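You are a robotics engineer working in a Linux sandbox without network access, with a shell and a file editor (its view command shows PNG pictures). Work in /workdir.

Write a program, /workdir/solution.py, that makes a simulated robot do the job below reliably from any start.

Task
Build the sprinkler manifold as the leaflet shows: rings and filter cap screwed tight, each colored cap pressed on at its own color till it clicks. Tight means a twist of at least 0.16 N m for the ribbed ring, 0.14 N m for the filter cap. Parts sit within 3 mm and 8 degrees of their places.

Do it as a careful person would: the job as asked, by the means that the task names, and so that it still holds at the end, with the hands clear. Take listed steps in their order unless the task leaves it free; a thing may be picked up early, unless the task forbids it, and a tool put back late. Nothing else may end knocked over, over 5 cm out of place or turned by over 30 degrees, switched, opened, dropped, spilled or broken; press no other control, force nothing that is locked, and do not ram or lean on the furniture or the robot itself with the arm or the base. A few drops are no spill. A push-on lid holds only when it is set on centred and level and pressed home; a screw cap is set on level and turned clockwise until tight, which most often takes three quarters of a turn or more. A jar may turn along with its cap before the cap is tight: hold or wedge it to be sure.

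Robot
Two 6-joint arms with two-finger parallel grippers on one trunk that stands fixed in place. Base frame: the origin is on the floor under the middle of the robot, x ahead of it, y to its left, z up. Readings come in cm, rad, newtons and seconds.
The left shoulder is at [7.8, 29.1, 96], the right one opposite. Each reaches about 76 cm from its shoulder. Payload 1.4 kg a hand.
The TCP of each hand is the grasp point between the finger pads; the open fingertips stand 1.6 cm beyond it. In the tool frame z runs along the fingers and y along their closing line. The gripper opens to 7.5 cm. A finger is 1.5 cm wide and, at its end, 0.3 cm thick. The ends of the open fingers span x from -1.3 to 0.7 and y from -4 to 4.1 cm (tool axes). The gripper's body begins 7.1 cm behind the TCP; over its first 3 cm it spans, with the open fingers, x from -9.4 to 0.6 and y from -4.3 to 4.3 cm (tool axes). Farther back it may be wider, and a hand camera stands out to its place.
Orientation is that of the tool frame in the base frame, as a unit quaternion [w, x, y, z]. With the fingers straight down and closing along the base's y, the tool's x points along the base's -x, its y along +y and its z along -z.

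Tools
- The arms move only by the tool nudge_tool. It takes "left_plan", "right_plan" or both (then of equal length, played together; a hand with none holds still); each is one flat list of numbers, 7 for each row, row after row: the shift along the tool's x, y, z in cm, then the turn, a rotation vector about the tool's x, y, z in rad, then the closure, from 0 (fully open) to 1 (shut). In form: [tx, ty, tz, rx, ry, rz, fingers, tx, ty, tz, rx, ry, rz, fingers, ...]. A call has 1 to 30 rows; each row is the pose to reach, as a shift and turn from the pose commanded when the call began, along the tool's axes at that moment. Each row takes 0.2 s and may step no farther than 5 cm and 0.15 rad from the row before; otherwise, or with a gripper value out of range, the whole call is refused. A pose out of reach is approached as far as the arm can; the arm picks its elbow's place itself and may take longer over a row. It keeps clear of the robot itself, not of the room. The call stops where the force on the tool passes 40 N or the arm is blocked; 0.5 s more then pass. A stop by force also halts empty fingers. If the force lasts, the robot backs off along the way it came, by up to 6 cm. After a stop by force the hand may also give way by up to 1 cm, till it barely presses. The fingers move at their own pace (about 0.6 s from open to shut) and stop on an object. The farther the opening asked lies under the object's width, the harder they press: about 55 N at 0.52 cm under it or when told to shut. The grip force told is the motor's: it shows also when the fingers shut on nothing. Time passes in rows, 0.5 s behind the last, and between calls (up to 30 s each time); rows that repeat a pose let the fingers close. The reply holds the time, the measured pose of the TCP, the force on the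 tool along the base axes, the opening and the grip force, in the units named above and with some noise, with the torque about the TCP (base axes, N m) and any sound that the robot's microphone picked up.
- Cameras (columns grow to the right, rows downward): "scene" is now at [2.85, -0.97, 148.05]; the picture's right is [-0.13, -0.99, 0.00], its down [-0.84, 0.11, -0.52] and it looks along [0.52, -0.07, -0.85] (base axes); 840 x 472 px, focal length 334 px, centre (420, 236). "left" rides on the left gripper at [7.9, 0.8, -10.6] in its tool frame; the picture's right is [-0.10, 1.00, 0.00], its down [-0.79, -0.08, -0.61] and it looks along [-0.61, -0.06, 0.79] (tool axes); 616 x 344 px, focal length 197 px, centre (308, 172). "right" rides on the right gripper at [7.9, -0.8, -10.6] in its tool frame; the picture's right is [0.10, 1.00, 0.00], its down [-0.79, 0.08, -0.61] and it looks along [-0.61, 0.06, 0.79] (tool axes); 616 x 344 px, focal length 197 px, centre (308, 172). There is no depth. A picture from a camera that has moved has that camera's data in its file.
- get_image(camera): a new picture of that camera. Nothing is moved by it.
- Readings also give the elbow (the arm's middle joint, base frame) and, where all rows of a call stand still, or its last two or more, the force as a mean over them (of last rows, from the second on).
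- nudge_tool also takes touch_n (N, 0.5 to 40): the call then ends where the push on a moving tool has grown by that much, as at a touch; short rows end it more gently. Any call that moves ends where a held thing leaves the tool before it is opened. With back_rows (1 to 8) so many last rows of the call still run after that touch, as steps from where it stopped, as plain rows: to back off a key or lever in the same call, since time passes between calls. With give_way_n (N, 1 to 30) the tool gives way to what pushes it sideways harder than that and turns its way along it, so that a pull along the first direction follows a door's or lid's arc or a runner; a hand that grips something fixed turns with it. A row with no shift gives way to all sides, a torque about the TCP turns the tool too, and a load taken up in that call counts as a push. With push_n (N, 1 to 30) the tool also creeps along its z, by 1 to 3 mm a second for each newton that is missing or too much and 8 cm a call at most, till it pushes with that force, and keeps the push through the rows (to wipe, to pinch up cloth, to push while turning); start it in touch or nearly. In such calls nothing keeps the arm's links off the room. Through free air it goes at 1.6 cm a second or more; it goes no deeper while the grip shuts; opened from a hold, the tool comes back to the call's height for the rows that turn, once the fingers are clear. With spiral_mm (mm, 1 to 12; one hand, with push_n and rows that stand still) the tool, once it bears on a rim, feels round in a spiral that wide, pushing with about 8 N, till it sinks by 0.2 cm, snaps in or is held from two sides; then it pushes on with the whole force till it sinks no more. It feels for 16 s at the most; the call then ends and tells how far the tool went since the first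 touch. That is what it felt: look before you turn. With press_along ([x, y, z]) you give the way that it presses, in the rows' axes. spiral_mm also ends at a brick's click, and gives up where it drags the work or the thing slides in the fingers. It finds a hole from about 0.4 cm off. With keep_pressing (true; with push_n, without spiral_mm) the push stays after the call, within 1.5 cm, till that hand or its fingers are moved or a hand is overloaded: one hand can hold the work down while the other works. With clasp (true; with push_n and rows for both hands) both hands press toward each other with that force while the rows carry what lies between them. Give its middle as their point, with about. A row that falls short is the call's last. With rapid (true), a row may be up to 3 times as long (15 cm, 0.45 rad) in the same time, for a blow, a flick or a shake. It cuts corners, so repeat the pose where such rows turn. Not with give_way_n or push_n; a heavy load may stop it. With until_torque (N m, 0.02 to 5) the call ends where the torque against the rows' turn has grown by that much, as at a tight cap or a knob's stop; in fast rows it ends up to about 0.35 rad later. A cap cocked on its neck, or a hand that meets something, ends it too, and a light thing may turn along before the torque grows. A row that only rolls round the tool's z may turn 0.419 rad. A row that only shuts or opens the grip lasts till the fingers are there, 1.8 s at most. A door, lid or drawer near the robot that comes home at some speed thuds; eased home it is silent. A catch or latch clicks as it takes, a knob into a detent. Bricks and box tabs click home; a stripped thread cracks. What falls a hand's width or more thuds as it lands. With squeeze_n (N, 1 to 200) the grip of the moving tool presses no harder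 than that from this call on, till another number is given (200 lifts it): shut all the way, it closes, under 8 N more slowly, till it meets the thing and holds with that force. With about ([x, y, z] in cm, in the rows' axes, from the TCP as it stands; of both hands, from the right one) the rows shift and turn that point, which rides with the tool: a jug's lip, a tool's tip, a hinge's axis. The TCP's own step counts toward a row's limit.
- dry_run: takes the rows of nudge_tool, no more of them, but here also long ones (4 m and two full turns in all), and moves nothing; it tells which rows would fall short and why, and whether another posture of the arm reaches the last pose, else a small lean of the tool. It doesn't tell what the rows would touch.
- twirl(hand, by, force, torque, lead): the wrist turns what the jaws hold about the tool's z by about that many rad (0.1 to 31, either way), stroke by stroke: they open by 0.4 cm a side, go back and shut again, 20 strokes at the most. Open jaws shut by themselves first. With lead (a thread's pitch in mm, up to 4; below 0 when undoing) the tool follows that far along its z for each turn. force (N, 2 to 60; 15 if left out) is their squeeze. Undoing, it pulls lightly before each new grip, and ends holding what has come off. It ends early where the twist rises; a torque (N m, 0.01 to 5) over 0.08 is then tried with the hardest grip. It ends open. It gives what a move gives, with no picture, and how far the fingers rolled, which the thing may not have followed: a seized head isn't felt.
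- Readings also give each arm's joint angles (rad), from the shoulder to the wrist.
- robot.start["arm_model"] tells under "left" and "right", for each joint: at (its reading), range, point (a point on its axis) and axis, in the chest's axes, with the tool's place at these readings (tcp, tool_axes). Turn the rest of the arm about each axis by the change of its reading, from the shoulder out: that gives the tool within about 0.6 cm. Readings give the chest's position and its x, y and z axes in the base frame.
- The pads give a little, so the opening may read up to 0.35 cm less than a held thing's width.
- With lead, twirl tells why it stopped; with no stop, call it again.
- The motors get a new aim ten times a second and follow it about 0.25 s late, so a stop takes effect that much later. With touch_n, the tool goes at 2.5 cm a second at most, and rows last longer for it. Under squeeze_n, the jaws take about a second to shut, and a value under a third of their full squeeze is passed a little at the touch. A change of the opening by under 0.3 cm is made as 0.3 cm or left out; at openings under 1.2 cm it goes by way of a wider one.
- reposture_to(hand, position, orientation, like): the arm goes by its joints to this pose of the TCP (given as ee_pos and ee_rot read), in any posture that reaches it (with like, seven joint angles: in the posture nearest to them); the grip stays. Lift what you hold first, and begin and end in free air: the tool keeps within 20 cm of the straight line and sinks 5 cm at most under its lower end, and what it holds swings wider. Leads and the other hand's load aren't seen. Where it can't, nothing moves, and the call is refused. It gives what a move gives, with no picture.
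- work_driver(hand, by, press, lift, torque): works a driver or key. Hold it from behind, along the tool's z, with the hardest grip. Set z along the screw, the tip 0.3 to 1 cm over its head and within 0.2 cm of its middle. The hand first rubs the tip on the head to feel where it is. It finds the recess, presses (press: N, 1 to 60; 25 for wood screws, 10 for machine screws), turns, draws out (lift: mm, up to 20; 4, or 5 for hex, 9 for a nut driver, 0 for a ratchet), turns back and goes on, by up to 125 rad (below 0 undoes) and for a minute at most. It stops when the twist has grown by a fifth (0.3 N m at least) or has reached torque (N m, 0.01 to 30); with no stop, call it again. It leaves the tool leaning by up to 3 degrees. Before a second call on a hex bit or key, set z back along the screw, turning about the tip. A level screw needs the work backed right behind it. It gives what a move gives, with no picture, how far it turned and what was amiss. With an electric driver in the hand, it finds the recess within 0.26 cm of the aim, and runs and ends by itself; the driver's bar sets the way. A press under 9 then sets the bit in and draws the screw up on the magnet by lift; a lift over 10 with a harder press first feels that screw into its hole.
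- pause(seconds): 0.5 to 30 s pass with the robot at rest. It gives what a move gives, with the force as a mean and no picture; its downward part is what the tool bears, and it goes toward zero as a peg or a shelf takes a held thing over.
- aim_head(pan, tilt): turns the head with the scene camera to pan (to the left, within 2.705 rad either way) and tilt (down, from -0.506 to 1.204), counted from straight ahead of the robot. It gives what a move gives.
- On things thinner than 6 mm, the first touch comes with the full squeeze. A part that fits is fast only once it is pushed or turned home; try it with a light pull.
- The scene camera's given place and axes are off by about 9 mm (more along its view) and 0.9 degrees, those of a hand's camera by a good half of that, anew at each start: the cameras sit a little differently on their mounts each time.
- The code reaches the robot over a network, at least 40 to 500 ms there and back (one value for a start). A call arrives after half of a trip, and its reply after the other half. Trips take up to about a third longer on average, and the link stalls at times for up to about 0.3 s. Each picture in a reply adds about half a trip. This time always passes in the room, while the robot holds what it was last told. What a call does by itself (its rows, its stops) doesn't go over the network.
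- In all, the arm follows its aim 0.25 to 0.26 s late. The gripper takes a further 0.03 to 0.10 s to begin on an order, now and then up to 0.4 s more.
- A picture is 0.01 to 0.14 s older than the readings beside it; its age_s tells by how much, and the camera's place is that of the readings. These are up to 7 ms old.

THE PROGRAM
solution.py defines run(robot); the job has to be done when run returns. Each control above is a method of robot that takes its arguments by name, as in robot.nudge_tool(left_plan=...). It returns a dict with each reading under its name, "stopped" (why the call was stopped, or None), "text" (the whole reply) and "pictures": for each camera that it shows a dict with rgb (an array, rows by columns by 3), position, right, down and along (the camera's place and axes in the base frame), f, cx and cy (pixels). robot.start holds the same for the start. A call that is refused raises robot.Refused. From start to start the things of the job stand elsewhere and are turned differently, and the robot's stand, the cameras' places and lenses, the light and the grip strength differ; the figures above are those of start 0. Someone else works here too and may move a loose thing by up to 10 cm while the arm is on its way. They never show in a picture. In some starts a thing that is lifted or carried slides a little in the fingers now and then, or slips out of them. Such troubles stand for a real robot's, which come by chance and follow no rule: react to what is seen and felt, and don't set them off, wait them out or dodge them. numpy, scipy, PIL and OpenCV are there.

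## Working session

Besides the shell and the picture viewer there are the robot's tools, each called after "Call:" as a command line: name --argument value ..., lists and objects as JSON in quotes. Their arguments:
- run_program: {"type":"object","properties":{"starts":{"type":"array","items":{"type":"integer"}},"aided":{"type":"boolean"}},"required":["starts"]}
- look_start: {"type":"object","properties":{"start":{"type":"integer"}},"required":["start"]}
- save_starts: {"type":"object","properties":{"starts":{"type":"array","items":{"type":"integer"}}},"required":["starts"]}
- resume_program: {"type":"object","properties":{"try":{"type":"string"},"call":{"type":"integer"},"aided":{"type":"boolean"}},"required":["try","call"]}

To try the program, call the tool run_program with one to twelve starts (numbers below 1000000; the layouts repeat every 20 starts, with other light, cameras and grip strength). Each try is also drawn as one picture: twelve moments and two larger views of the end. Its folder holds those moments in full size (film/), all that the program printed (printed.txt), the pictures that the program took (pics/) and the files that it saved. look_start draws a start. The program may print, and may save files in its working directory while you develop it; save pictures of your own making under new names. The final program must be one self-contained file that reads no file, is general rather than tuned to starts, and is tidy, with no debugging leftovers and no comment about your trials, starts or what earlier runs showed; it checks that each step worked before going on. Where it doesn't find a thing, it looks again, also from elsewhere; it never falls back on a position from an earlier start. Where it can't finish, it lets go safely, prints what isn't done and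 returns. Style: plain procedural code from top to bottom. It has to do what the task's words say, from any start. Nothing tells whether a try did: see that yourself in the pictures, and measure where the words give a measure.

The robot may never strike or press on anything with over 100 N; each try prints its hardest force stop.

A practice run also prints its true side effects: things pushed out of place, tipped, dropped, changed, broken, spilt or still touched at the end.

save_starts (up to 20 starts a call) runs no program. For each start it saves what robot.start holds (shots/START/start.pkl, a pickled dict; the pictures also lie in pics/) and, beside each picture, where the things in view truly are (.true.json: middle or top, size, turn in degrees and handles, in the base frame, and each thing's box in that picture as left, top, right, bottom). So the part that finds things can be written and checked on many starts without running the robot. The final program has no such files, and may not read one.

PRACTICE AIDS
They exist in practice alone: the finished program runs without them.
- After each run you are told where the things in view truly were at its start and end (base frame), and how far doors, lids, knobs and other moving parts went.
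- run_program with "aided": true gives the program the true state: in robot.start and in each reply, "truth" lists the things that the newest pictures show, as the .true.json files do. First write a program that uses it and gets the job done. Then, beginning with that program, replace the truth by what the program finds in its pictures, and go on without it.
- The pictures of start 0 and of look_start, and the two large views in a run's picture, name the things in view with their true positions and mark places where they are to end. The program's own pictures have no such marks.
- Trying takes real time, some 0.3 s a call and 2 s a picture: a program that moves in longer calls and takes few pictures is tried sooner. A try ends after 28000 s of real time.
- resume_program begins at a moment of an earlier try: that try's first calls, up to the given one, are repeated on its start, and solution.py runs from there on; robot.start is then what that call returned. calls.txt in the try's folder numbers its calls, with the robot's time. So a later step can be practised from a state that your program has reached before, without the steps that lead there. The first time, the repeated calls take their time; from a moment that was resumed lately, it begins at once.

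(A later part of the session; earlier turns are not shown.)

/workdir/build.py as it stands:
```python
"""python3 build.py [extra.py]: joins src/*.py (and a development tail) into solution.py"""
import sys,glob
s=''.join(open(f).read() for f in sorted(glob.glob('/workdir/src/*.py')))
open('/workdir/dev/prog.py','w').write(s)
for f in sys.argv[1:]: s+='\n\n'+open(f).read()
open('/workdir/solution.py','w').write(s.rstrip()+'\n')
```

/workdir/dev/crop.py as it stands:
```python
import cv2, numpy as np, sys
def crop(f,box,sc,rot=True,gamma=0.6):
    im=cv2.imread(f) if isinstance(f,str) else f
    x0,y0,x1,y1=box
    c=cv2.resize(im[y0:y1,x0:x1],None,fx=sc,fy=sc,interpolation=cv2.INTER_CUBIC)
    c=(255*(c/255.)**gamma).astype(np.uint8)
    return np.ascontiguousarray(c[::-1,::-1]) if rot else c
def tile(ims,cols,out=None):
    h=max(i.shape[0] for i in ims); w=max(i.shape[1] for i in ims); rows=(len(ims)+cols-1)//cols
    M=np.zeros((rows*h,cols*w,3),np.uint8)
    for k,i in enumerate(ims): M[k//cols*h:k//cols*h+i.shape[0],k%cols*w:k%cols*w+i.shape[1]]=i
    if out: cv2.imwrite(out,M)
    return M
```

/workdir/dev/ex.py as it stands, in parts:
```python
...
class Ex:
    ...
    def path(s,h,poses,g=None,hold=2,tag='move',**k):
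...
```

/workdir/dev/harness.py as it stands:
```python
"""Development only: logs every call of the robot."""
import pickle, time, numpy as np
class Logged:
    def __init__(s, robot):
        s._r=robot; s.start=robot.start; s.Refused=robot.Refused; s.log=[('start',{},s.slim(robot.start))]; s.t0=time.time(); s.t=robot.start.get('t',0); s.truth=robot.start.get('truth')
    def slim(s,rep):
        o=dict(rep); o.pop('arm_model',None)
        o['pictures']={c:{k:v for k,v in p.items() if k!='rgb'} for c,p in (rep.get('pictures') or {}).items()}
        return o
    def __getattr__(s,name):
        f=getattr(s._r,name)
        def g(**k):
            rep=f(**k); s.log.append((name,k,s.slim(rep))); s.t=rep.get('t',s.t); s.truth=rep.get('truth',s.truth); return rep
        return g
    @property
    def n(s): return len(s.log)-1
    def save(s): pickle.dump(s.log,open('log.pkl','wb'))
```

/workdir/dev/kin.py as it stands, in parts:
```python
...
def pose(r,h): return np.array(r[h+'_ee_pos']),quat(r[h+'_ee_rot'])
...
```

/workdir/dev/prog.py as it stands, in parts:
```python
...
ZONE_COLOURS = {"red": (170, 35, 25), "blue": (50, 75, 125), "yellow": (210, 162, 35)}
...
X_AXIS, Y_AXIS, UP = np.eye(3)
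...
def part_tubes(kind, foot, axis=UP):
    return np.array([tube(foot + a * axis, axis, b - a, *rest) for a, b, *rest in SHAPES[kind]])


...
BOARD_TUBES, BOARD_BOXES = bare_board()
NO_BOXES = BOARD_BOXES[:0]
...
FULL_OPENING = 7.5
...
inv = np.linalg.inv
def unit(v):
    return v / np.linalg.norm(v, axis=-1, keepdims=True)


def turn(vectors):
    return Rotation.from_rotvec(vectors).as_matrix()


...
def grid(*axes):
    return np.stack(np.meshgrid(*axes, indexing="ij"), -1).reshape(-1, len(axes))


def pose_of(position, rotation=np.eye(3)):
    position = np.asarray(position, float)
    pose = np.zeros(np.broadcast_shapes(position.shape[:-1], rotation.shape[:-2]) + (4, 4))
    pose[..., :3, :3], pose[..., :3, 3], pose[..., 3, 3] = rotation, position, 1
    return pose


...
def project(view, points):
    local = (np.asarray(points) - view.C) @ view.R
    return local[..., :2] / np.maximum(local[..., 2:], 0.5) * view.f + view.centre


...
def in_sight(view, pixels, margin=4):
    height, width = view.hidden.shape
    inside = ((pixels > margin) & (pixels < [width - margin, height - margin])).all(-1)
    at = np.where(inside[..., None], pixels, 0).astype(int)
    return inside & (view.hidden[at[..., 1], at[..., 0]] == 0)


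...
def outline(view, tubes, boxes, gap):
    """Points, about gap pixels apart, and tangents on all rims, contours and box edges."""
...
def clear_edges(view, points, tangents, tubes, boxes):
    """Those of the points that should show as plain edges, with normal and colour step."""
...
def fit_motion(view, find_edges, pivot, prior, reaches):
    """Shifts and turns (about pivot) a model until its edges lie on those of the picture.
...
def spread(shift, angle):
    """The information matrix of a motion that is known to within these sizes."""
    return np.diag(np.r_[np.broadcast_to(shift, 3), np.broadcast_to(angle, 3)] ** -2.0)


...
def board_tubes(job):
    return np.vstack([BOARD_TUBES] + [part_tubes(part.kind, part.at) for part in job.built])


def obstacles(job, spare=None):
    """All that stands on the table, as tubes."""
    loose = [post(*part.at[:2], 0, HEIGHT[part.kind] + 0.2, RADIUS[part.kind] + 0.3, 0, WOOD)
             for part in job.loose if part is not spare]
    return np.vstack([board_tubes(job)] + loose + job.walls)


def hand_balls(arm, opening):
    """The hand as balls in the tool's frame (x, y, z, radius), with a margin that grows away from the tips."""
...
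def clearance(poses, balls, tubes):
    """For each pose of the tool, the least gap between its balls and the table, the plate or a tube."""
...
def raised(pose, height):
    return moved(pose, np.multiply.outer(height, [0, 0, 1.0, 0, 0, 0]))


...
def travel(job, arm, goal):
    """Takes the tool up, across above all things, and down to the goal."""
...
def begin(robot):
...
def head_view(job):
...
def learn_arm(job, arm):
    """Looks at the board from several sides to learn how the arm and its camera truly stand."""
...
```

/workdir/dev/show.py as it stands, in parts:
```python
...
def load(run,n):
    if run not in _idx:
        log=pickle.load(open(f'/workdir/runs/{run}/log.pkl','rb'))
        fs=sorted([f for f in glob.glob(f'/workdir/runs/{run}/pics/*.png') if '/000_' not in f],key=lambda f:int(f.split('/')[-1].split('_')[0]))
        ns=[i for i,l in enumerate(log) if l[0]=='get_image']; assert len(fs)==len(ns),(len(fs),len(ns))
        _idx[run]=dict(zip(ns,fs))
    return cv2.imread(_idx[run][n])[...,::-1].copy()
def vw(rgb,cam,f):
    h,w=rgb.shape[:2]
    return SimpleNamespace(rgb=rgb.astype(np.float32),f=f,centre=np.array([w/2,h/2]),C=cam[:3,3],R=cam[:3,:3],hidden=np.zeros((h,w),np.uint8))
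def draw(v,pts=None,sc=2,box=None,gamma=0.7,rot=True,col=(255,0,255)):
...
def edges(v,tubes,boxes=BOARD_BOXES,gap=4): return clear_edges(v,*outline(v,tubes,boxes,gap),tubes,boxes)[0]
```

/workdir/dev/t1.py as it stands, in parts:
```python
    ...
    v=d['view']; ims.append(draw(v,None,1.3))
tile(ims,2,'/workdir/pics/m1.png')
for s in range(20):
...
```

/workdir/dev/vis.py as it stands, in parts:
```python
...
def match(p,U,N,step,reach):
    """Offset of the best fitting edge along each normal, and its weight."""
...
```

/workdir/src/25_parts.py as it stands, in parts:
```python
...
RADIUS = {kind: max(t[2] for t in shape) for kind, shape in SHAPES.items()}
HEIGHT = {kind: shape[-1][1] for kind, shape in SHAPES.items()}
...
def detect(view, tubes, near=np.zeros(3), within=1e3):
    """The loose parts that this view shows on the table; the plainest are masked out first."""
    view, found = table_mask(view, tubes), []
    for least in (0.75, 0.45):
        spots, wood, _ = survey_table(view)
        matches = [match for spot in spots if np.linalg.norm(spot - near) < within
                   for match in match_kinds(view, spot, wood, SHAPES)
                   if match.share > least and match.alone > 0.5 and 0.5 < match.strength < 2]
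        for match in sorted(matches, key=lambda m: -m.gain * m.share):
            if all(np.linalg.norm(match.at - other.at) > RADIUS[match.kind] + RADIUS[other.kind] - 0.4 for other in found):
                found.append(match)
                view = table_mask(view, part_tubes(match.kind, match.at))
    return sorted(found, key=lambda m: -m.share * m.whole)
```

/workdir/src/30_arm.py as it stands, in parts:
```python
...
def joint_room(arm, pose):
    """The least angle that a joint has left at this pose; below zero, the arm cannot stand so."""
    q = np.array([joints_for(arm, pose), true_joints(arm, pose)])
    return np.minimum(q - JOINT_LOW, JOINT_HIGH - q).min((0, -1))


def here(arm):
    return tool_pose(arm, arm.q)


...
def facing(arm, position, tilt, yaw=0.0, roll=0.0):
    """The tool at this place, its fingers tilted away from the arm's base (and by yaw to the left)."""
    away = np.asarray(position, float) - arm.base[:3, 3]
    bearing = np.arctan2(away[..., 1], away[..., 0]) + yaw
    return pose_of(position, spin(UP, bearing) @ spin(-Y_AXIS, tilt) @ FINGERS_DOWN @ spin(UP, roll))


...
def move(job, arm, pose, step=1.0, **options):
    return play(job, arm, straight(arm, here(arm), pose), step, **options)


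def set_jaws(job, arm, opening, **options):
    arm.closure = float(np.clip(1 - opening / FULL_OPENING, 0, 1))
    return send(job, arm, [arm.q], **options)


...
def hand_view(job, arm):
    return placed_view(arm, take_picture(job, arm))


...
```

```bash
cd /workdir/dev; python3 - <<'E'
from show import *
o=pickle.load(open('../runs/010_start1/out.pkl','rb'))
for r in o: print(r['tag'],r['d']*10,(r['got'][:3]*10).round(1),(r['dq']*1000).round(0).astype(int),(r['gq']*1000).round(0).astype(int),r['f'].round(0),round(r['pose'][2,3],2),(r['stopped'] or '')[:150])
E
```

```text
free2 [-0. -0. -1.] [ 0.5 -0.1 -2. ] [ 0  2  2 -4  0  0] [ 0  5  1 -6  0  1] [-2.  0.  0.] 12.18 
free2 [-0. -0. -1.] [-0.5  0.4 -0.6] [ 0  2  2 -4  0  0] [ 1 -1  4 -3  0  1] [ 1. -0.  0.] 12.12 
free2 [-0. -0. -1.] [ 0.4 -0.1 -1.1] [ 0  2  2 -4  0  0] [ 0  3  0 -4  0  0] [-2. -0.  0.] 12.01 
free2 [-0. -0. -1.] [ 0.7 -0.1 -0.9] [ 0  2  2 -4  0  0] [ 0  2  1 -5  0  0] [-0.  0.  1.] 11.92 
free2 [-0. -0. -1.] [-0.6  0.4 -1.6] [ 0  2  2 -4  0  0] [ 1  1  6 -7  0  1] [0. 0. 1.] 11.76 
free2 [0. 0. 1.] [ 0.4 -0.1  0.2] [ 0 -2 -2  4  0  0] [ 0  1 -2  1  0  0] [-3. -0.  0.] 11.78 
free2 [0. 0. 1.] [0. 0. 0.] [ 0 -2 -2  4  0  0] [0 0 0 0 0 0] [-2. -0.  0.] 11.78 
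free2 [0. 0. 1.] [0.5 0.2 1.4] [ 0 -2 -2  4  0  0] [ 0 -1 -5  6  0  0] [-0. -0. -1.] 11.92 
free2 [0. 0. 1.] [-0.2 -0.5  0.3] [ 0 -2 -2  4  0  0] [-1 -1  0  1  0 -1] [ 1.  0. -1.] 11.95 
free2 [0. 0. 1.] [1.  0.  1.4] [ 0 -2 -2  4  0  0] [ 0  0 -5  4  0  0] [-1. -0. -1.] 12.09 
free2 [-0. -0. -1.] [-0.  -0.2 -0.6] [ 0  2  2 -4  0  0] [-1  2 -1  1  0  1] [1. 0. 1.] 12.03 
free2 [-0. -0. -1.] [-0.3  0.4 -0.5] [ 0  2  2 -4  0  0] [ 1  0  2 -2  0 -1] [-0. -0.  1.] 11.98 
free2 [-0. -0. -1.] [-0.6  0.2 -0.9] [ 0  2  2 -4  0  0] [ 1  1  2 -1  0  1] [-1. -0.  1.] 11.89 
free2 [-0. -0. -1.] [ 0.4  0.  -0.5] [ 0  2  2 -4  0  0] [ 0  1  2 -4  0  0] [-0. -0.  1.] 11.84 
free2 [-0. -0. -1.] [-0.4 -0.2 -2. ] [ 0  2  2 -4  0  0] [-1  3  4 -5  0 -1] [2. 0. 1.] 11.64 
free0 [-1. -0. -0.] [-0.3  0.3 -1. ] [ 0 -3  5 -1  0  0] [  3  -2   8 -10   6   6] [ 3. -0. -0.] 11.54 
free0 [-1. -0. -0.] [-0.4  0.2  0.3] [ 0 -3  5 -1  0  0] [ 0 -2  1  0 -2  0] [ 2. -0. -1.] 11.57 
free0 [-1. -0. -0.] [-1.5 -0.3 -0.4] [ 0 -3  5 -1  0  0] [-1 -4  8 -4  0 -1] [ 3. -0. -0.] 11.53 
free0 [-1. -0. -0.] [-1.2 -0.5 -0.3] [ 0 -3  5 -1  0  0] [-1 -4  7 -3  0  1] [ 3. -0. -0.] 11.5 
free0 [-1. -0. -0.] [-0.4  0.8  0.8] [ 0 -3  5 -1  0  0] [ 2 -3  0  2  0  0] [ 3.  0. -0.] 11.58 
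free0 [1. 0. 0.] [-0.1 -0.   0. ] [ 0  3 -5  1  0  0] [0 0 0 0 0 0] [ 2.  0. -0.] 11.58 
free0 [1. 0. 0.] [ 1.9 -0.7  1.2] [ 0  3 -5  1  0  0] [-2  1 -6  1  0  0] [-3.  0. -0.] 11.7 
free0 [1. 0. 0.] [0.3 0.3 0.3] [ 0  3 -5  1  0  0] [ 1  1 -2  2  0  1] [-2. -0.  0.] 11.73 
free0 [1. 0. 0.] [ 1.4 -0.2  0.2] [ 0  3 -5  1  0  0] [-1  4 -7  3  0 -1] [-2. -0. -0.] 11.75 
free0 [1. 0. 0.] [ 0.2  0.4 -1. ] [ 0  3 -5  1  0  0] [ 1  4 -1 -1  0  1] [-2. -0. -0.] 11.65 
free0 [-1. -0. -0.] [0.  0.2 0.1] [ 0 -3  5 -1  0  0] [ 1  0  0  0  0 -1] [-2.  0. -0.] 11.66 
free0 [-1. -0. -0.] [-1.  -0.4 -0.3] [ 0 -3  5 -1  0  0] [-1 -1  3  1  0  1] [ 2. -0. -0.] 11.63 
free0 [-1. -0. -0.] [-1.6 -0.1 -0.6] [ 0 -3  5 -1  0  0] [ 0 -4  9 -5  0  0] [ 3.  0. -0.] 11.57 
free0 [-1. -0. -0.] [0. 0. 0.] [ 0 -3  5 -1  0  0] [0 0 0 0 0 0] [2. 0. 0.] 11.57 
free0 [-1. -0. -0.] [-2.2 -0.2 -0.1] [ 0 -3  5 -1  0  0] [ 0 -7 11 -3  0  0] [ 3. -0. -1.] 11.56 
back [5. 0. 0.] [5.8 0.4 1.4] [ -1  17 -24   7   0  -1] [  0  14 -26   7   0   0] [-3. -0.  0.] 11.7 
free1 [-0. -1. -0.] [ 0.8 -1.3  0.2] [-3  0  0  0 -1 -3] [-4  2 -4  2 -1 -2] [-2.  0. -0.] 11.72 
free1 [-0. -1. -0.] [-0.3 -1.2 -0.4] [-3  0  0  0 -1 -3] [-1  0  2 -2  4  0] [0. 1. 1.] 11.68 
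free1 [-0. -1. -0.] [-0.1 -1.1  0. ] [-3  0  0  0 -1 -3] [-3  0  1  0 -1 -3] [-0.  0. -0.] 11.68 
free1 [-0. -1. -0.] [ 0.  -0.8  0.1] [-3  0  0  0 -1 -3] [-2  0  0  0 -1 -2] [0. 0. 0.] 11.69 
free1 [-0. -1. -0.] [ 0.1 -0.8 -0.1] [-3  0  0  0 -1 -3] [-2  0  0  0 -1 -2] [-0.  1. -0.] 11.68 
free1 [0. 1. 0.] [ 0.1  0.  -0. ] [3 0 0 0 1 3] [0 0 0 0 0 0] [-0.  0.  0.] 11.68 
free1 [0. 1. 0.] [-0.1  1.2  0. ] [3 0 0 0 1 3] [3 0 0 0 1 1] [ 0. -0. -0.] 11.68 
free1 [0. 1. 0.] [-0.2  1.   0.1] [3 0 0 0 1 3] [ 2 -1  1  0 -2  0] [ 0. -0. -0.] 11.69 
free1 [0. 1. 0.] [0.7 0.7 0.3] [3 0 0 0 1 3] [ 2  2 -4  2  1  2] [-2. -1. -0.] 11.72 
free1 [0. 1. 0.] [-0.1  1.7 -0.4] [3 0 0 0 1 3] [ 5  1  1 -2  1  2] [-0. -0.  1.] 11.68 
free1 [-0. -1. -0.] [-0.1 -0.8  0.3] [-3  0  0  0 -1 -3] [-2 -1  0  1  0  0] [ 0.  0. -0.] 11.71 
free1 [-0. -1. -0.] [0. 0. 0.] [-3  0  0  0 -1 -3] [0 0 0 0 0 0] [-0.  0. -0.] 11.71 
free1 [-0. -1. -0.] [-0.3 -1.4 -0.9] [-3  0  0  0 -1 -3] [-4  2  1 -1 -1  0] [1. 0. 1.] 11.62 
free1 [-0. -1. -0.] [-0.1 -1.8  0.1] [-3  0  0  0 -1 -3] [-5 -1  1  0 -2 -5] [-1.  0.  0.] 11.63 
free1 [-0. -1. -0.] [ 0.1 -1.   0. ] [-3  0  0  0 -1 -3] [-2  0  0  0  1 -2] [ 1.  0. -0.] 11.63 
back [0. 5. 0.] [-0.3  5.3  0.2] [14  1 -1  0  5 13] [14 -1  0  0  2  9] [ 0. -0. -1.] 11.65 
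press [ 0.  0. -2.] [ 0.1  0.1 -2.1] [ 0  5  2 -7  0  0] [ 0  7 -2 -3  0  2] [-0.  0.  1.] 3.74 
press [ 0.  0. -2.] [-0.3 -0.  -1.5] [ 0  5  2 -7  0  0] [ 0  3  3 -6  0  0] [-0.  0.  1.] 3.59 
press [ 0.  0. -2.] [-0.2 -0.4 -2. ] [ 0  5  2 -7  0  0] [-1  5  3 -7  0 -1] [0. 0. 1.] 3.39 
press [ 0.  0. -2.] [ 0.4 -0.  -3.1] [ 0  5  2 -7  0  0] [  0   9   0 -10   0   0] [-2.  0.  1.] 3.08 
press [ 0.  0. -2.] [ 0.2 -0.1 -1.1] [ 0  5  1 -7  0  0] [ 0  2  3 -7  0  0] [-0. -0.  1.] 2.98 
press [ 0.  0. -2.] [-0.3  0.4 -0.8] [ 0  5  1 -7  0  0] [ 1  3 -1  0  0  1] [-2. -0.  8.] 2.9 
press [ 0.  0. -2.] [-0.  -0.9 -0.6] [ 0  5  1 -7  0  0] [-3  2  1 -2  0  0] [-4.  1. 12.] 2.84 
press [ 0.  0. -2.] [-0.1 -0.1 -0.3] [ 0  5  1 -7  0  0] [ 0  2 -2  2  0  0] [-3.  0. 16.] 2.8 
press [ 0.  0. -2.] [-0.1 -0.4 -0.6] [ 0  5  1 -7  0  0] [-1  2 -1  1  0  1] [-7.  1. 22.] 2.74 
press [ 0.  0. -2.] [-0.4 -0.  -0.4] [ 0  5  1 -7  0  0] [ 0  1  0  1  0 -2] [-7.  0. 27.] 2.7 
press [ 0.  0. -2.] [-0.4  0.8 -1.1] [ 0  5  1 -7  0  0] [ 2  4 -2  2  1  2] [-7. -0. 30.] 2.59 
press [ 0.  0. -2.] [-0.9 -0.7 -1.9] [ 0  5  1 -7  0  0] [-2  4  3 -5 -1 -2] [-6.  0. 31.] 2.4 
lift [0. 0. 3.] [1.4 0.7 2.8] [ 0 -8 -2 10  0  0] [ 2 -5 -6  9  1  2] [-6.  0. 29.] 2.68 
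lift [0. 0. 3.] [0.2 0.  0.5] [ 0 -8 -2 10  0  0] [ 0 -2  1 -1  0  0] [-5.  0. 22.] 2.73 
lift [0. 0. 3.] [0.4 0.6 1. ] [ 0 -8 -2 10  0  0] [ 2 -4  2 -2  0  0] [-3. -0. 14.] 2.83 
lift [0. 0. 3.] [ 0.2 -0.8  0.6] [ 0 -8 -2 10  0  0] [-2 -1 -1  2  0  0] [-0.  0.  7.] 2.89 
lift [0. 0. 3.] [0.1 0.4 0.6] [ 0 -8 -2 10  0  0] [ 0 -2  1 -1 -2 -1] [ 0.  0. -0.] 2.95 
lift [0. 0. 3.] [ 0.  -0.1  2.7] [ 0 -8 -2 10  0  0] [ 1 -8  0  6  3  2] [ 1.  0. -2.] 3.22 
pre [ 0.  0. -5.] [ 0.7 -0.1 -3.2] [  0  13   5 -18   0   0] [  0  10   0 -10   0   0] [-1.  0.  1.] 4.45 
touch2 [  0.   0. -25.] [ -0.1   0.1 -14.9] [  0  67  19 -86   0   0] [  1  39  13 -52   0   1] [3. 0. 1.] 2.96 stopped in row 3 (right hand): the force on the tool changed by as much as was asked; the commanded pose now lies on the row's line, as far along as t
still [0 0 0] [0. 0. 0.] [0 0 0 0 0 0] [0 0 0 0 0 0] [2. 0. 1.] 2.96 
pre [ 0.  0. -5.] [ 1.2  0.1 -3.7] [  0  13   5 -18   0   0] [  0  13  -2 -11   0   0] [-2.  0.  1.] 4.26 
touch4 [  0.   0. -25.] [ -0.3  -0.2 -13. ] [  0  68  18 -86   0   0] [  0  34  12 -46   0   0] [ 2. -0.  1.] 2.95 stopped in row 3 (right hand): the force on the tool changed by as much as was asked; the commanded pose now lies on the row's line, as far along as t
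still [0 0 0] [0. 0. 0.] [0 0 0 0 0 0] [0 0 0 0 0 0] [ 1. -0.  2.] 2.95 
```

```bash
cd /workdir; cat > src/50_handle.py <<'E'
# ---------------------------------------------------------------- taking a part

# How high above a part's foot the fingertips take it, and its radius there.
GRIPS = {"screen": (4.0, 1.25), "diaphragm": (0.5, 0.59), "spring": (0.5, 0.85), "bonnet": (1.0, 1.53),
         "filter cap": (1.0, 2.26), "ring": (0.3, 2.75), "coil": (1.3, 1.33),
         **{name + " cap": (0.3, 0.94) for name in ZONE_COLOURS}}
PAD = np.array([0, 0, 1.05])
TILTS, YAWS = np.arange(0, 1.11, 0.05), np.arange(-1.5, 1.51, 0.1)


def grip_poses(arm, kind, foot):
    """All the ways to hold a part that stands at foot, by tilt and yaw."""
    tilt, yaw = grid(TILTS, YAWS).T
    poses = facing(arm, foot + np.outer(GRIPS[kind][0] + 0.55 * np.cos(tilt) + 0.69 * np.sin(tilt), UP), tilt, yaw)
    return poses @ pose_of(-PAD)


def merits(arm, poses, opening, tubes):
    """How good these poses are to work in; those out of reach or too close to things get minus infinity."""
    room = np.minimum(joint_room(arm, poses), joint_room(arm, raised(poses, 2)))
    gap = np.full(len(poses), -1.0)
    if (room > 0).any():
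        gap[room > 0] = clearance(poses[room > 0], hand_balls(arm, opening), tubes)
    away = unit((poses[:, :3, 3] - arm.base[:3, 3]) * [1, 1, 0])
    merit = 3 * np.minimum(room, 0.15) + np.minimum(room, 0.45) + 2 * np.minimum(gap, 0.3)
    return np.where(gap > 0, merit - 0.5 * np.arccos(-poses[:, 2, 2].clip(-1, 1)) - 0.3 * (poses[:, :3, 1] * away).sum(1) ** 2, -np.inf)


def jaw_width(kind):
    return min(2 * GRIPS[kind][1] + 1.7, FULL_OPENING)


def choose_grip(job, arm, part, goal):
    """The best grip that serves both where the part stands and at its goal, and its merit."""
    tubes, poses = obstacles(job, part), grip_poses(arm, part.kind, part.at)
    there = merits(arm, grip_poses(arm, part.kind, goal), 2 * GRIPS[part.kind][1] + 0.6, tubes)
    merit = merits(arm, poses, jaw_width(part.kind), tubes) + there.reshape(len(TILTS), -1).max(1).repeat(len(YAWS))
    return poses[merit.argmax()], merit.max()


def fit_part(job, view, kind, pose, prior, reaches):
    """Fits a part, expected with its foot and axis at pose, to the picture."""
    around, pivot = board_tubes(job), pose[:3, 3] + pose[:3, 2] * HEIGHT[kind] / 2

    def shifted(motion):
        return pose_of(pivot + motion[:3], turn(motion[3:])) @ pose_of(-pivot) @ pose

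    def find_edges(motion):
        own = part_tubes(kind, *shifted(motion)[:3, [3, 2]].T)
        return clear_edges(view, *outline(view, own, NO_BOXES, 1.5), np.vstack([own, around]), BOARD_BOXES)

    fit = fit_motion(view, find_edges, pivot, prior, reaches)
    fit.pose = shifted(fit.motion)
    return fit


def settle(job, arm, pose, tolerance, tries=4):
    """Moves to the pose, and again while the joints' friction leaves the tool beside it."""
    for _ in range(tries):
        reply = move(job, arm, pose)
        if reply["stopped"] or np.linalg.norm((here(arm) - pose)[:3, 3] * [1, 1, 0.5]) < tolerance:
            break


def lower(job, arm, depth, force=3):
    """Goes straight down by this much, or till something is touched; tells whether it was."""
    return bool(move(job, arm, raised(here(arm), -depth), step=0.4, touch_n=force)["stopped"])


E
python3 - <<'E'
s=open('/workdir/src/25_parts.py').read()
s=s.replace("""            if all(np.linalg.norm(match.at - other.at) > RADIUS[match.kind] + RADIUS[other.kind] - 0.4 for other in found):
""","""            apart = all(np.linalg.norm(match.at - other.at) > RADIUS[match.kind] + RADIUS[other.kind] - 0.4 for other in found)
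            if apart and in_sight(view, project(view, match.at + UP * HEIGHT[match.kind] * 0.8), 0):
""")
open('/workdir/src/25_parts.py','w').write(s)
E
cat > exp/pick.py <<'E'
import sys,pickle,time; sys.path.insert(0,'/workdir/dev')
from harness import Logged
np.set_printoptions(precision=2,suppress=True,linewidth=200)
def run(robot):
    robot=Logged(robot); job=begin(robot); v=head_view(job); job.loose=detect(v,BOARD_TUBES); out=[]
    a=job.arms['right']; learn_arm(job,a)
    def snap(tag,kind,pose,v): out.append(dict(tag=tag,kind=kind,pose=pose,n=robot.n,cam=pose_of(v.C,v.R),f=v.f,tool=here(a),opening=a.opening,mount=a.mount))
    for kind in ('diaphragm','spring','bonnet','screen','ring','coil','red cap','filter cap'):
        c=[(p,*choose_grip(job,a,p,p.at)) for p in job.loose if p.kind==kind]
        if not c: continue
        p,G,m=max(c,key=lambda x:x[2])
        if m<-10: continue
        rel=G.copy(); rel[:3,3]-=p.at
        a.closure=1-jaw_width(kind)/7.5; travel(job,a,raised(G,6))
        v=hand_view(job,a); D=[d for d in detect(v,BOARD_TUBES,p.at,5) if d.kind==kind]
        if D: p.at=D[0].at
        for h in (6,2,0):
            if h<6: settle(job,a,raised(pose_of(p.at)@rel,h),0.08); v=hand_view(job,a)
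            f=fit_part(job,v,kind,pose_of(p.at*[1,1,0]),spread((.5,.5,.15),.002),(4,3,2,2)); p.at=f.pose[:3,3]; snap(f'h{h}',kind,f.pose,v)
            print(kind,h,p.at,f.count,round(f.share,2),end=' | '); p.at=p.at*[1,1,0]
        set_jaws(job,a,0,squeeze_n=20,hold=5); held=inv(here(a))@pose_of(p.at); print('open',a.opening,'tilt',round(np.arccos(-G[2,2]),2))
        move(job,a,raised(here(a),3)); v=hand_view(job,a); snap('up',kind,here(a)@held,v)
        t=lower(job,a,3.4); print('  touch',t,(here(a)@held)[2,3].round(2)); set_jaws(job,a,jaw_width(kind))
        move(job,a,raised(here(a),5))
    pickle.dump(out,open('out.pkl','wb')); robot.save(); print('wall',time.time()-robot.t0,robot.t)
E
python3 build.py exp/pick.py
```

```text
(no output)
```

Call:
run_program --starts '[1,2]'

```text
start 1: the program ran to its end; ended at 177 s after 101 calls; force stops 0; side effects: none; picture: runs/011_start1/film.png
truly, at the start (base frame, cm): valve diaphragm middle [63.1, 9.0, 74.8], turned 147.0 degrees; valve spring middle [37.8, 7.9, 74.8], turned -148.0 degrees; valve bonnet middle [45.5, 23.2, 75.3], turned -24.0 degrees; solenoid coil middle [34.9, -43.4, 75.5], turned -77.0 degrees; valve diaphragm middle [39.5, -21.8, 74.8], turned -54.0 degrees; valve spring middle [57.3, 6.5, 74.8], turned 19.0 degrees; valve bonnet middle [36.1, -9.3, 75.3], turned -140.0 degrees; solenoid coil middle [61.1, -58.7, 75.5], turned -134.0 degrees; valve diaphragm middle [53.8, 29.3, 74.8], turned -167.0 degrees; valve spring middle [66.5, -9.4, 74.8], turned -119.0 degrees; valve bonnet middle [48.7, 11.7, 75.3], turned -26.0 degrees; solenoid coil middle [44.5, -50.6, 75.5], turned -133.0 degrees; filter screen middle [52.9, 4.2, 76.8], turned -10.0 degrees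; ribbed ring middle [46.4, -42.2, 74.7], turned 47.0 degrees; red zone cap middle [37.5, -37.8, 74.7], turned 7.0 degrees; ribbed ring middle [54.4, -51.2, 74.7], turned 109.0 degrees
truly, at the end (base frame, cm): valve diaphragm middle [63.1, 9.0, 74.8], turned 147.0 degrees; valve spring middle [37.2, 7.5, 74.8], turned -148.0 degrees; valve bonnet middle [45.5, 23.2, 75.3], turned -24.0 degrees; solenoid coil middle [34.9, -43.4, 75.5], turned -77.0 degrees; valve diaphragm middle [39.5, -21.8, 74.8], turned -54.0 degrees; valve spring middle [57.3, 6.5, 74.8], turned 19.0 degrees; valve bonnet middle [35.8, -10.1, 75.3], turned -137.0 degrees; valve diaphragm middle [53.8, 29.3, 74.8], turned -167.0 degrees; valve spring middle [66.5, -9.4, 74.8], turned -119.0 degrees; valve bonnet middle [48.7, 11.7, 75.3], turned -26.0 degrees; solenoid coil middle [44.5, -50.6, 75.5], turned -133.0 degrees; filter screen middle [56.7, 2.3, 75.3], turned 64.0 degrees; ribbed ring middle [46.2, -42.2, 74.7], turned 52.0 degrees; red zone cap middle [37.5, -37.7, 74.7], turned 6.0 degrees; blue zone cap middle [33.5, -30.1, 74.7], turned 77.0 degrees; ribbed ring middle [58.7, -42.4, 74.7], turned -179.0 degrees
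spring 6 [-14.78  27.29   0.01] 66 0.63 | spring 2 [-14.93  27.26  -0.06] 81 0.69 | spring 0 [-14.82  27.24  -0.16] 93 0.72 | open 1.62 tilt 0.15
  touch True 2.34
bonnet 6 [-16.43   9.97  -0.1 ] 139 0.9 | bonnet 2 [-16.42   9.96  -0.16] 155 0.87 | bonnet 0 [-16.43   9.97  -0.1 ] 170 0.82 | open 3.1 tilt 0.0
  touch True 1.96
screen 6 [ 0.32 23.74 -0.07] 210 0.84 | screen 2 [ 0.42 23.59 -0.05] 240 0.81 | screen 0 [ 0.48 23.46 -0.05] 238 0.74 | open 2.38 tilt 0.5
  touch True 2.84
ring 6 [ -6.06 -22.88   0.11] 212 0.93 | ring 2 [ -6.09 -22.93   0.19] 236 0.89 | ring 0 [ -6.08 -22.95   0.2 ] 207 0.76 | open 5.51 tilt 0.0
  touch True 2.16
coil 6 [-17.62 -24.27   0.03] 160 0.72 | coil 2 [-17.63 -24.17   0.09] 203 0.72 | coil 0 [-17.67 -24.19   0.14] 237 0.76 | open 2.61 tilt 0.0
  touch True 2.47
red cap 6 [-15.01 -18.5   -0.03] 68 0.99 | red cap 2 [-15.   -18.49  -0.05] 87 0.98 | red cap 0 [-15.03 -18.48  -0.01] 65 0.66 | open 1.77 tilt 0.0
  touch True 2.26
wall 97.92328119277954 177.0

start 2: the program ran to its end; ended at 119 s after 72 calls; force stops 0; side effects: none; picture: runs/011_start2/film.png
truly, at the start (base frame, cm): valve diaphragm middle [40.6, -3.2, 74.8], turned -132.0 degrees; valve spring middle [49.5, 14.4, 74.8], turned 177.0 degrees; valve bonnet middle [47.3, 41.6, 75.3], turned -176.0 degrees; solenoid coil middle [49.9, -45.6, 75.5], turned 178.0 degrees; valve diaphragm middle [69.1, 22.4, 74.8], turned -139.0 degrees; valve spring middle [48.3, 20.7, 74.8], turned -114.0 degrees; valve bonnet middle [56.6, 35.8, 75.3], turned -112.0 degrees; solenoid coil middle [58.2, -45.0, 75.5], turned -78.0 degrees; valve diaphragm middle [57.3, 15.6, 74.8], turned -119.0 degrees; valve spring middle [73.3, -24.6, 74.8], turned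 145.0 degrees; valve bonnet middle [44.9, 30.2, 75.3], turned 15.0 degrees; solenoid coil middle [75.2, -47.1, 75.5], turned -22.0 degrees; filter screen middle [69.0, 15.1, 76.8], turned 3.0 degrees; ribbed ring middle [43.1, -37.9, 74.7], turned -109.0 degrees; red zone cap middle [43.9, -26.5, 74.7], turned -12.0 degrees; ribbed ring middle [57.3, -36.9, 74.7], turned -91.0 degrees
truly, at the end (base frame, cm): valve diaphragm middle [40.7, -3.4, 74.8], turned -131.0 degrees; valve spring middle [48.8, 10.1, 74.8], turned 170.0 degrees; valve bonnet middle [47.3, 41.6, 75.3], turned -176.0 degrees; solenoid coil middle [49.9, -44.1, 75.5], turned 172.0 degrees; valve diaphragm middle [69.1, 22.4, 74.8], turned -139.0 degrees; valve spring middle [48.3, 20.7, 74.8], turned -114.0 degrees; valve bonnet middle [56.6, 35.8, 75.3], turned -112.0 degrees; solenoid coil middle [58.2, -45.0, 75.5], turned -78.0 degrees; valve diaphragm middle [57.3, 15.6, 74.8], turned -119.0 degrees; valve spring middle [73.3, -24.6, 74.8], turned 145.0 degrees; valve bonnet middle [44.9, 30.2, 75.3], turned 15.0 degrees; solenoid coil middle [75.2, -47.1, 75.5], turned -22.0 degrees; filter screen middle [69.0, 15.1, 76.8], turned 3.0 degrees; ribbed ring middle [43.3, -38.1, 74.7], turned -110.0 degrees; red zone cap middle [43.9, -26.5, 74.7], turned -12.0 degrees; ribbed ring middle [57.3, -36.9, 74.7], turned -91.0 degrees
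diaphragm 6 [-16.73   6.21   0.14] 299 1.0 | diaphragm 2 [-16.75   6.13   0.17] 358 1.0 | diaphragm 0 [-16.81   6.2    0.16] 336 0.99 | open 1.06 tilt 0.05
  touch True 2.62
spring 6 [-7.63 24.12 -0.05] 68 0.68 | spring 2 [-7.73 24.16  0.12] 65 0.67 | spring 0 [-7.43 24.47  0.05] 61 0.64 | open 1.63 tilt 0.65
  touch True 3.08
ring 6 [-14.72 -28.59  -0.04] 195 0.86 | ring 2 [-14.75 -28.69  -0.04] 206 0.8 | ring 0 [-14.75 -28.55  -0.02] 192 0.72 | open 5.46 tilt 0.0
  touch True 2.86
coil 6 [ -7.85 -36.35  -0.03] 170 0.75 | coil 2 [ -7.98 -36.47   0.02] 224 0.76 | coil 0 [ -8.03 -36.52   0.02] 254 0.77 | open 2.59 tilt 0.1
  touch True 2.82
wall 71.24793195724487 119.2
```

```bash
cd /workdir/dev; cat > t2.py <<'E'
from show import *
ims=[]
for run in ('011_start1','011_start2'):
    o=pickle.load(open(f'../runs/{run}/out.pkl','rb')); log=pickle.load(open(f'../runs/{run}/log.pkl','rb'))
    for r in o:
        if r['tag'] in('h0','up') and (run[-1]=='1' or r['kind'] in('diaphragm','spring')):
            v=vw(load(run,r['n']),r['cam'],r['f']); T=part_tubes(r['kind'],r['pose'][:3,3],r['pose'][:3,2]); c=project(v,r['pose'][:3,3]+r['pose'][:3,2]*HEIGHT[r['kind']]/2).round().astype(int)
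            ims.append(draw(v,edges(v,T,NO_BOXES,3),4,(c[0]-50,c[1]-45,c[0]+50,c[1]+45)))
    for i,l in enumerate(log):
        if 'touch_n' in l[1] and run[-1]=='1': print(log[i-2][2]['right_ft_force'],l[2]['right_ft_force'],l[2]['stopped'][:20],l[2]['right_finger_force'])
print(l[2]['text'][:100]); print([l for l in log if 'touch_n' in l[1]][0][2]['text'])
tile(ims,4,'/workdir/pics/m1.png')
E
python3 t2.py
```

```text
[0.0, 0.1, -1.4] [-0.6, 0.4, -0.3] stopped in row 3 (ri 16.2
[-0.4, 1.0, -1.5] [-1.2, -0.3, -0.9] stopped in row 5 (ri 16.8
[2.3, 1.4, -1.1] [1.8, 0.8, 0.4] stopped in row 2 (ri 17.2
[1.0, -0.9, -1.2] [-0.2, 0.5, -0.5] stopped in row 4 (ri 17.4
[-0.2, 0.1, -1.8] [0.2, -0.1, -0.6] stopped in row 3 (ri 17.3
[-1.5, 0.4, -0.4] [-0.7, -0.8, -0.8] stopped in row 4 (ri 16.6
t: 119.2
left_ee_pos: [15.97, 47.98, 100.03]
left_ee_rot: [0.001, -0.479, 0.878, 0.002]
left_ft_forc
t: 46.0
left_ee_pos: [15.98, 47.98, 100.03]
left_ee_rot: [0.001, -0.478, 0.878, 0.002]
left_ft_force: [0.2, 1.2, -0.1]
left_moment: [0.0, 0.03, 0.0]
left_opening: 7.5
left_finger_force: 0.1
left_joint angles: [-1.051, -0.087, 0.0, 1.827, 1.398, 1.573, -0.054]
left_elbow: [5.9, 29.68, 122.31]
right_ee_pos: [40.31, -3.55, 78.81]
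right_ee_rot: [0.014, -0.312, 0.95, 0.007]
right_ft_force: [-0.4, 0.1, -0.2]
right_moment: [0.06, 0.0, 0.01]
right_opening: 1.06
right_finger_force: 16.6
right_joint angles: [0.653, 0.937, 0.0, 1.223, 0.949, 1.566, 0.017]
right_elbow: [24.5, -15.9, 111.6]
right joints allow a turn about the tool's z of: [2.094, -2.094]
chest position: [0.0, 0.01, 96.0]
chest axes: [[1.0, 0.0, 0.0], [0.0, 1.0, 0.0], [0.0, 0.0, 1.0]]
head pan, tilt: [-0.016, 0.977]
stopped in row 2 (right hand): the force on the tool changed by as much as was asked; the commanded pose now lies on the row's line, as far along as the tool got
```

View /workdir/pics/m1.png

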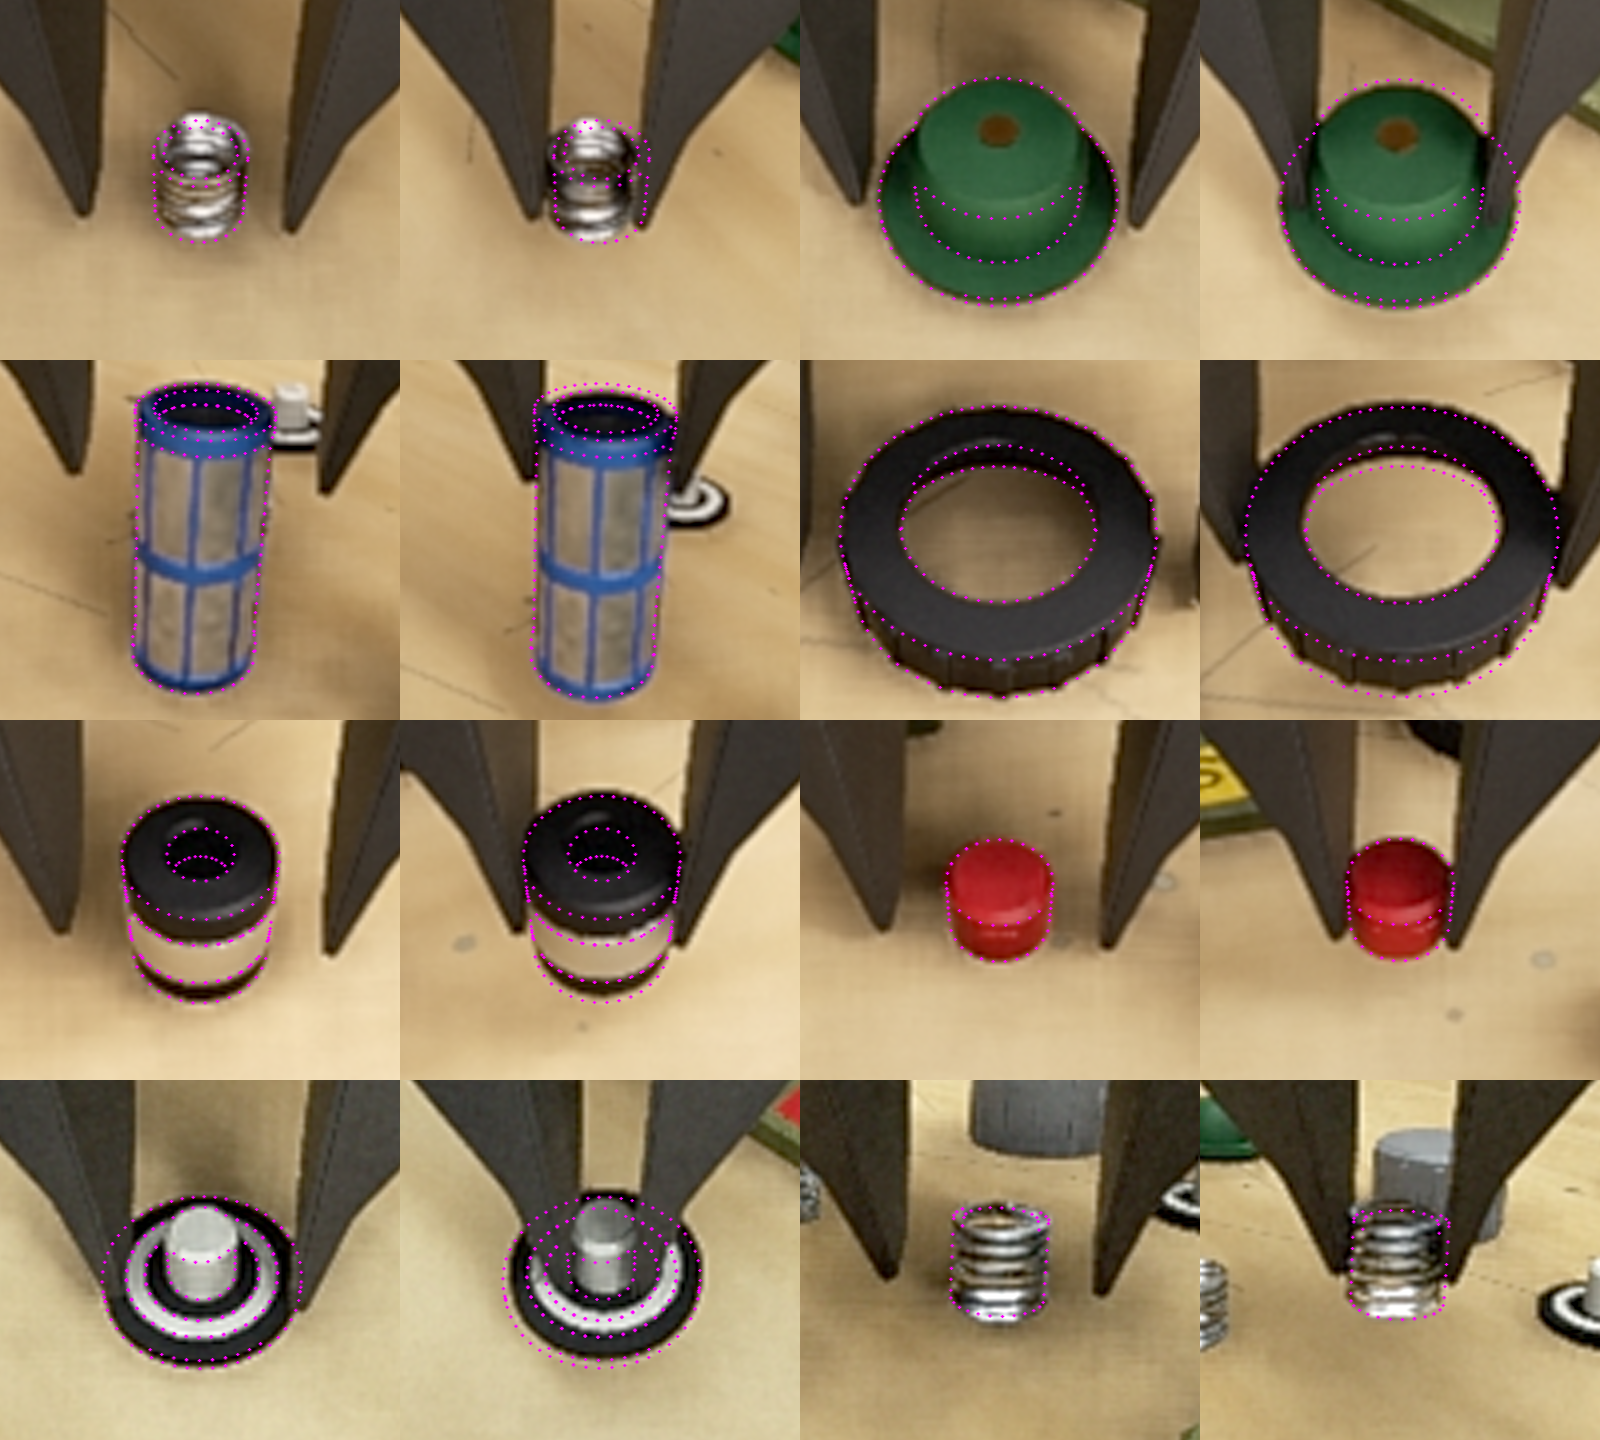

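```bash
cd /workdir/dev; cat > t2.py <<'E'
from show import *
ims=[]
for run in ('011_start1','011_start2'):
    o=pickle.load(open(f'../runs/{run}/out.pkl','rb'))
    for r in o:
        if r['kind']=='spring':
            v=vw(load(run,r['n']),r['cam'],r['f']); c=project(v,r['pose'][:3,3]+r['pose'][:3,2]*.8).round().astype(int)
            ims.append(draw(v,None,8,(c[0]-21,c[1]-21,c[0]+21,c[1]+21),gamma=1))
tile(ims,4,'/workdir/pics/m1.png')
E
python3 t2.py
```

```text
(no output)
```

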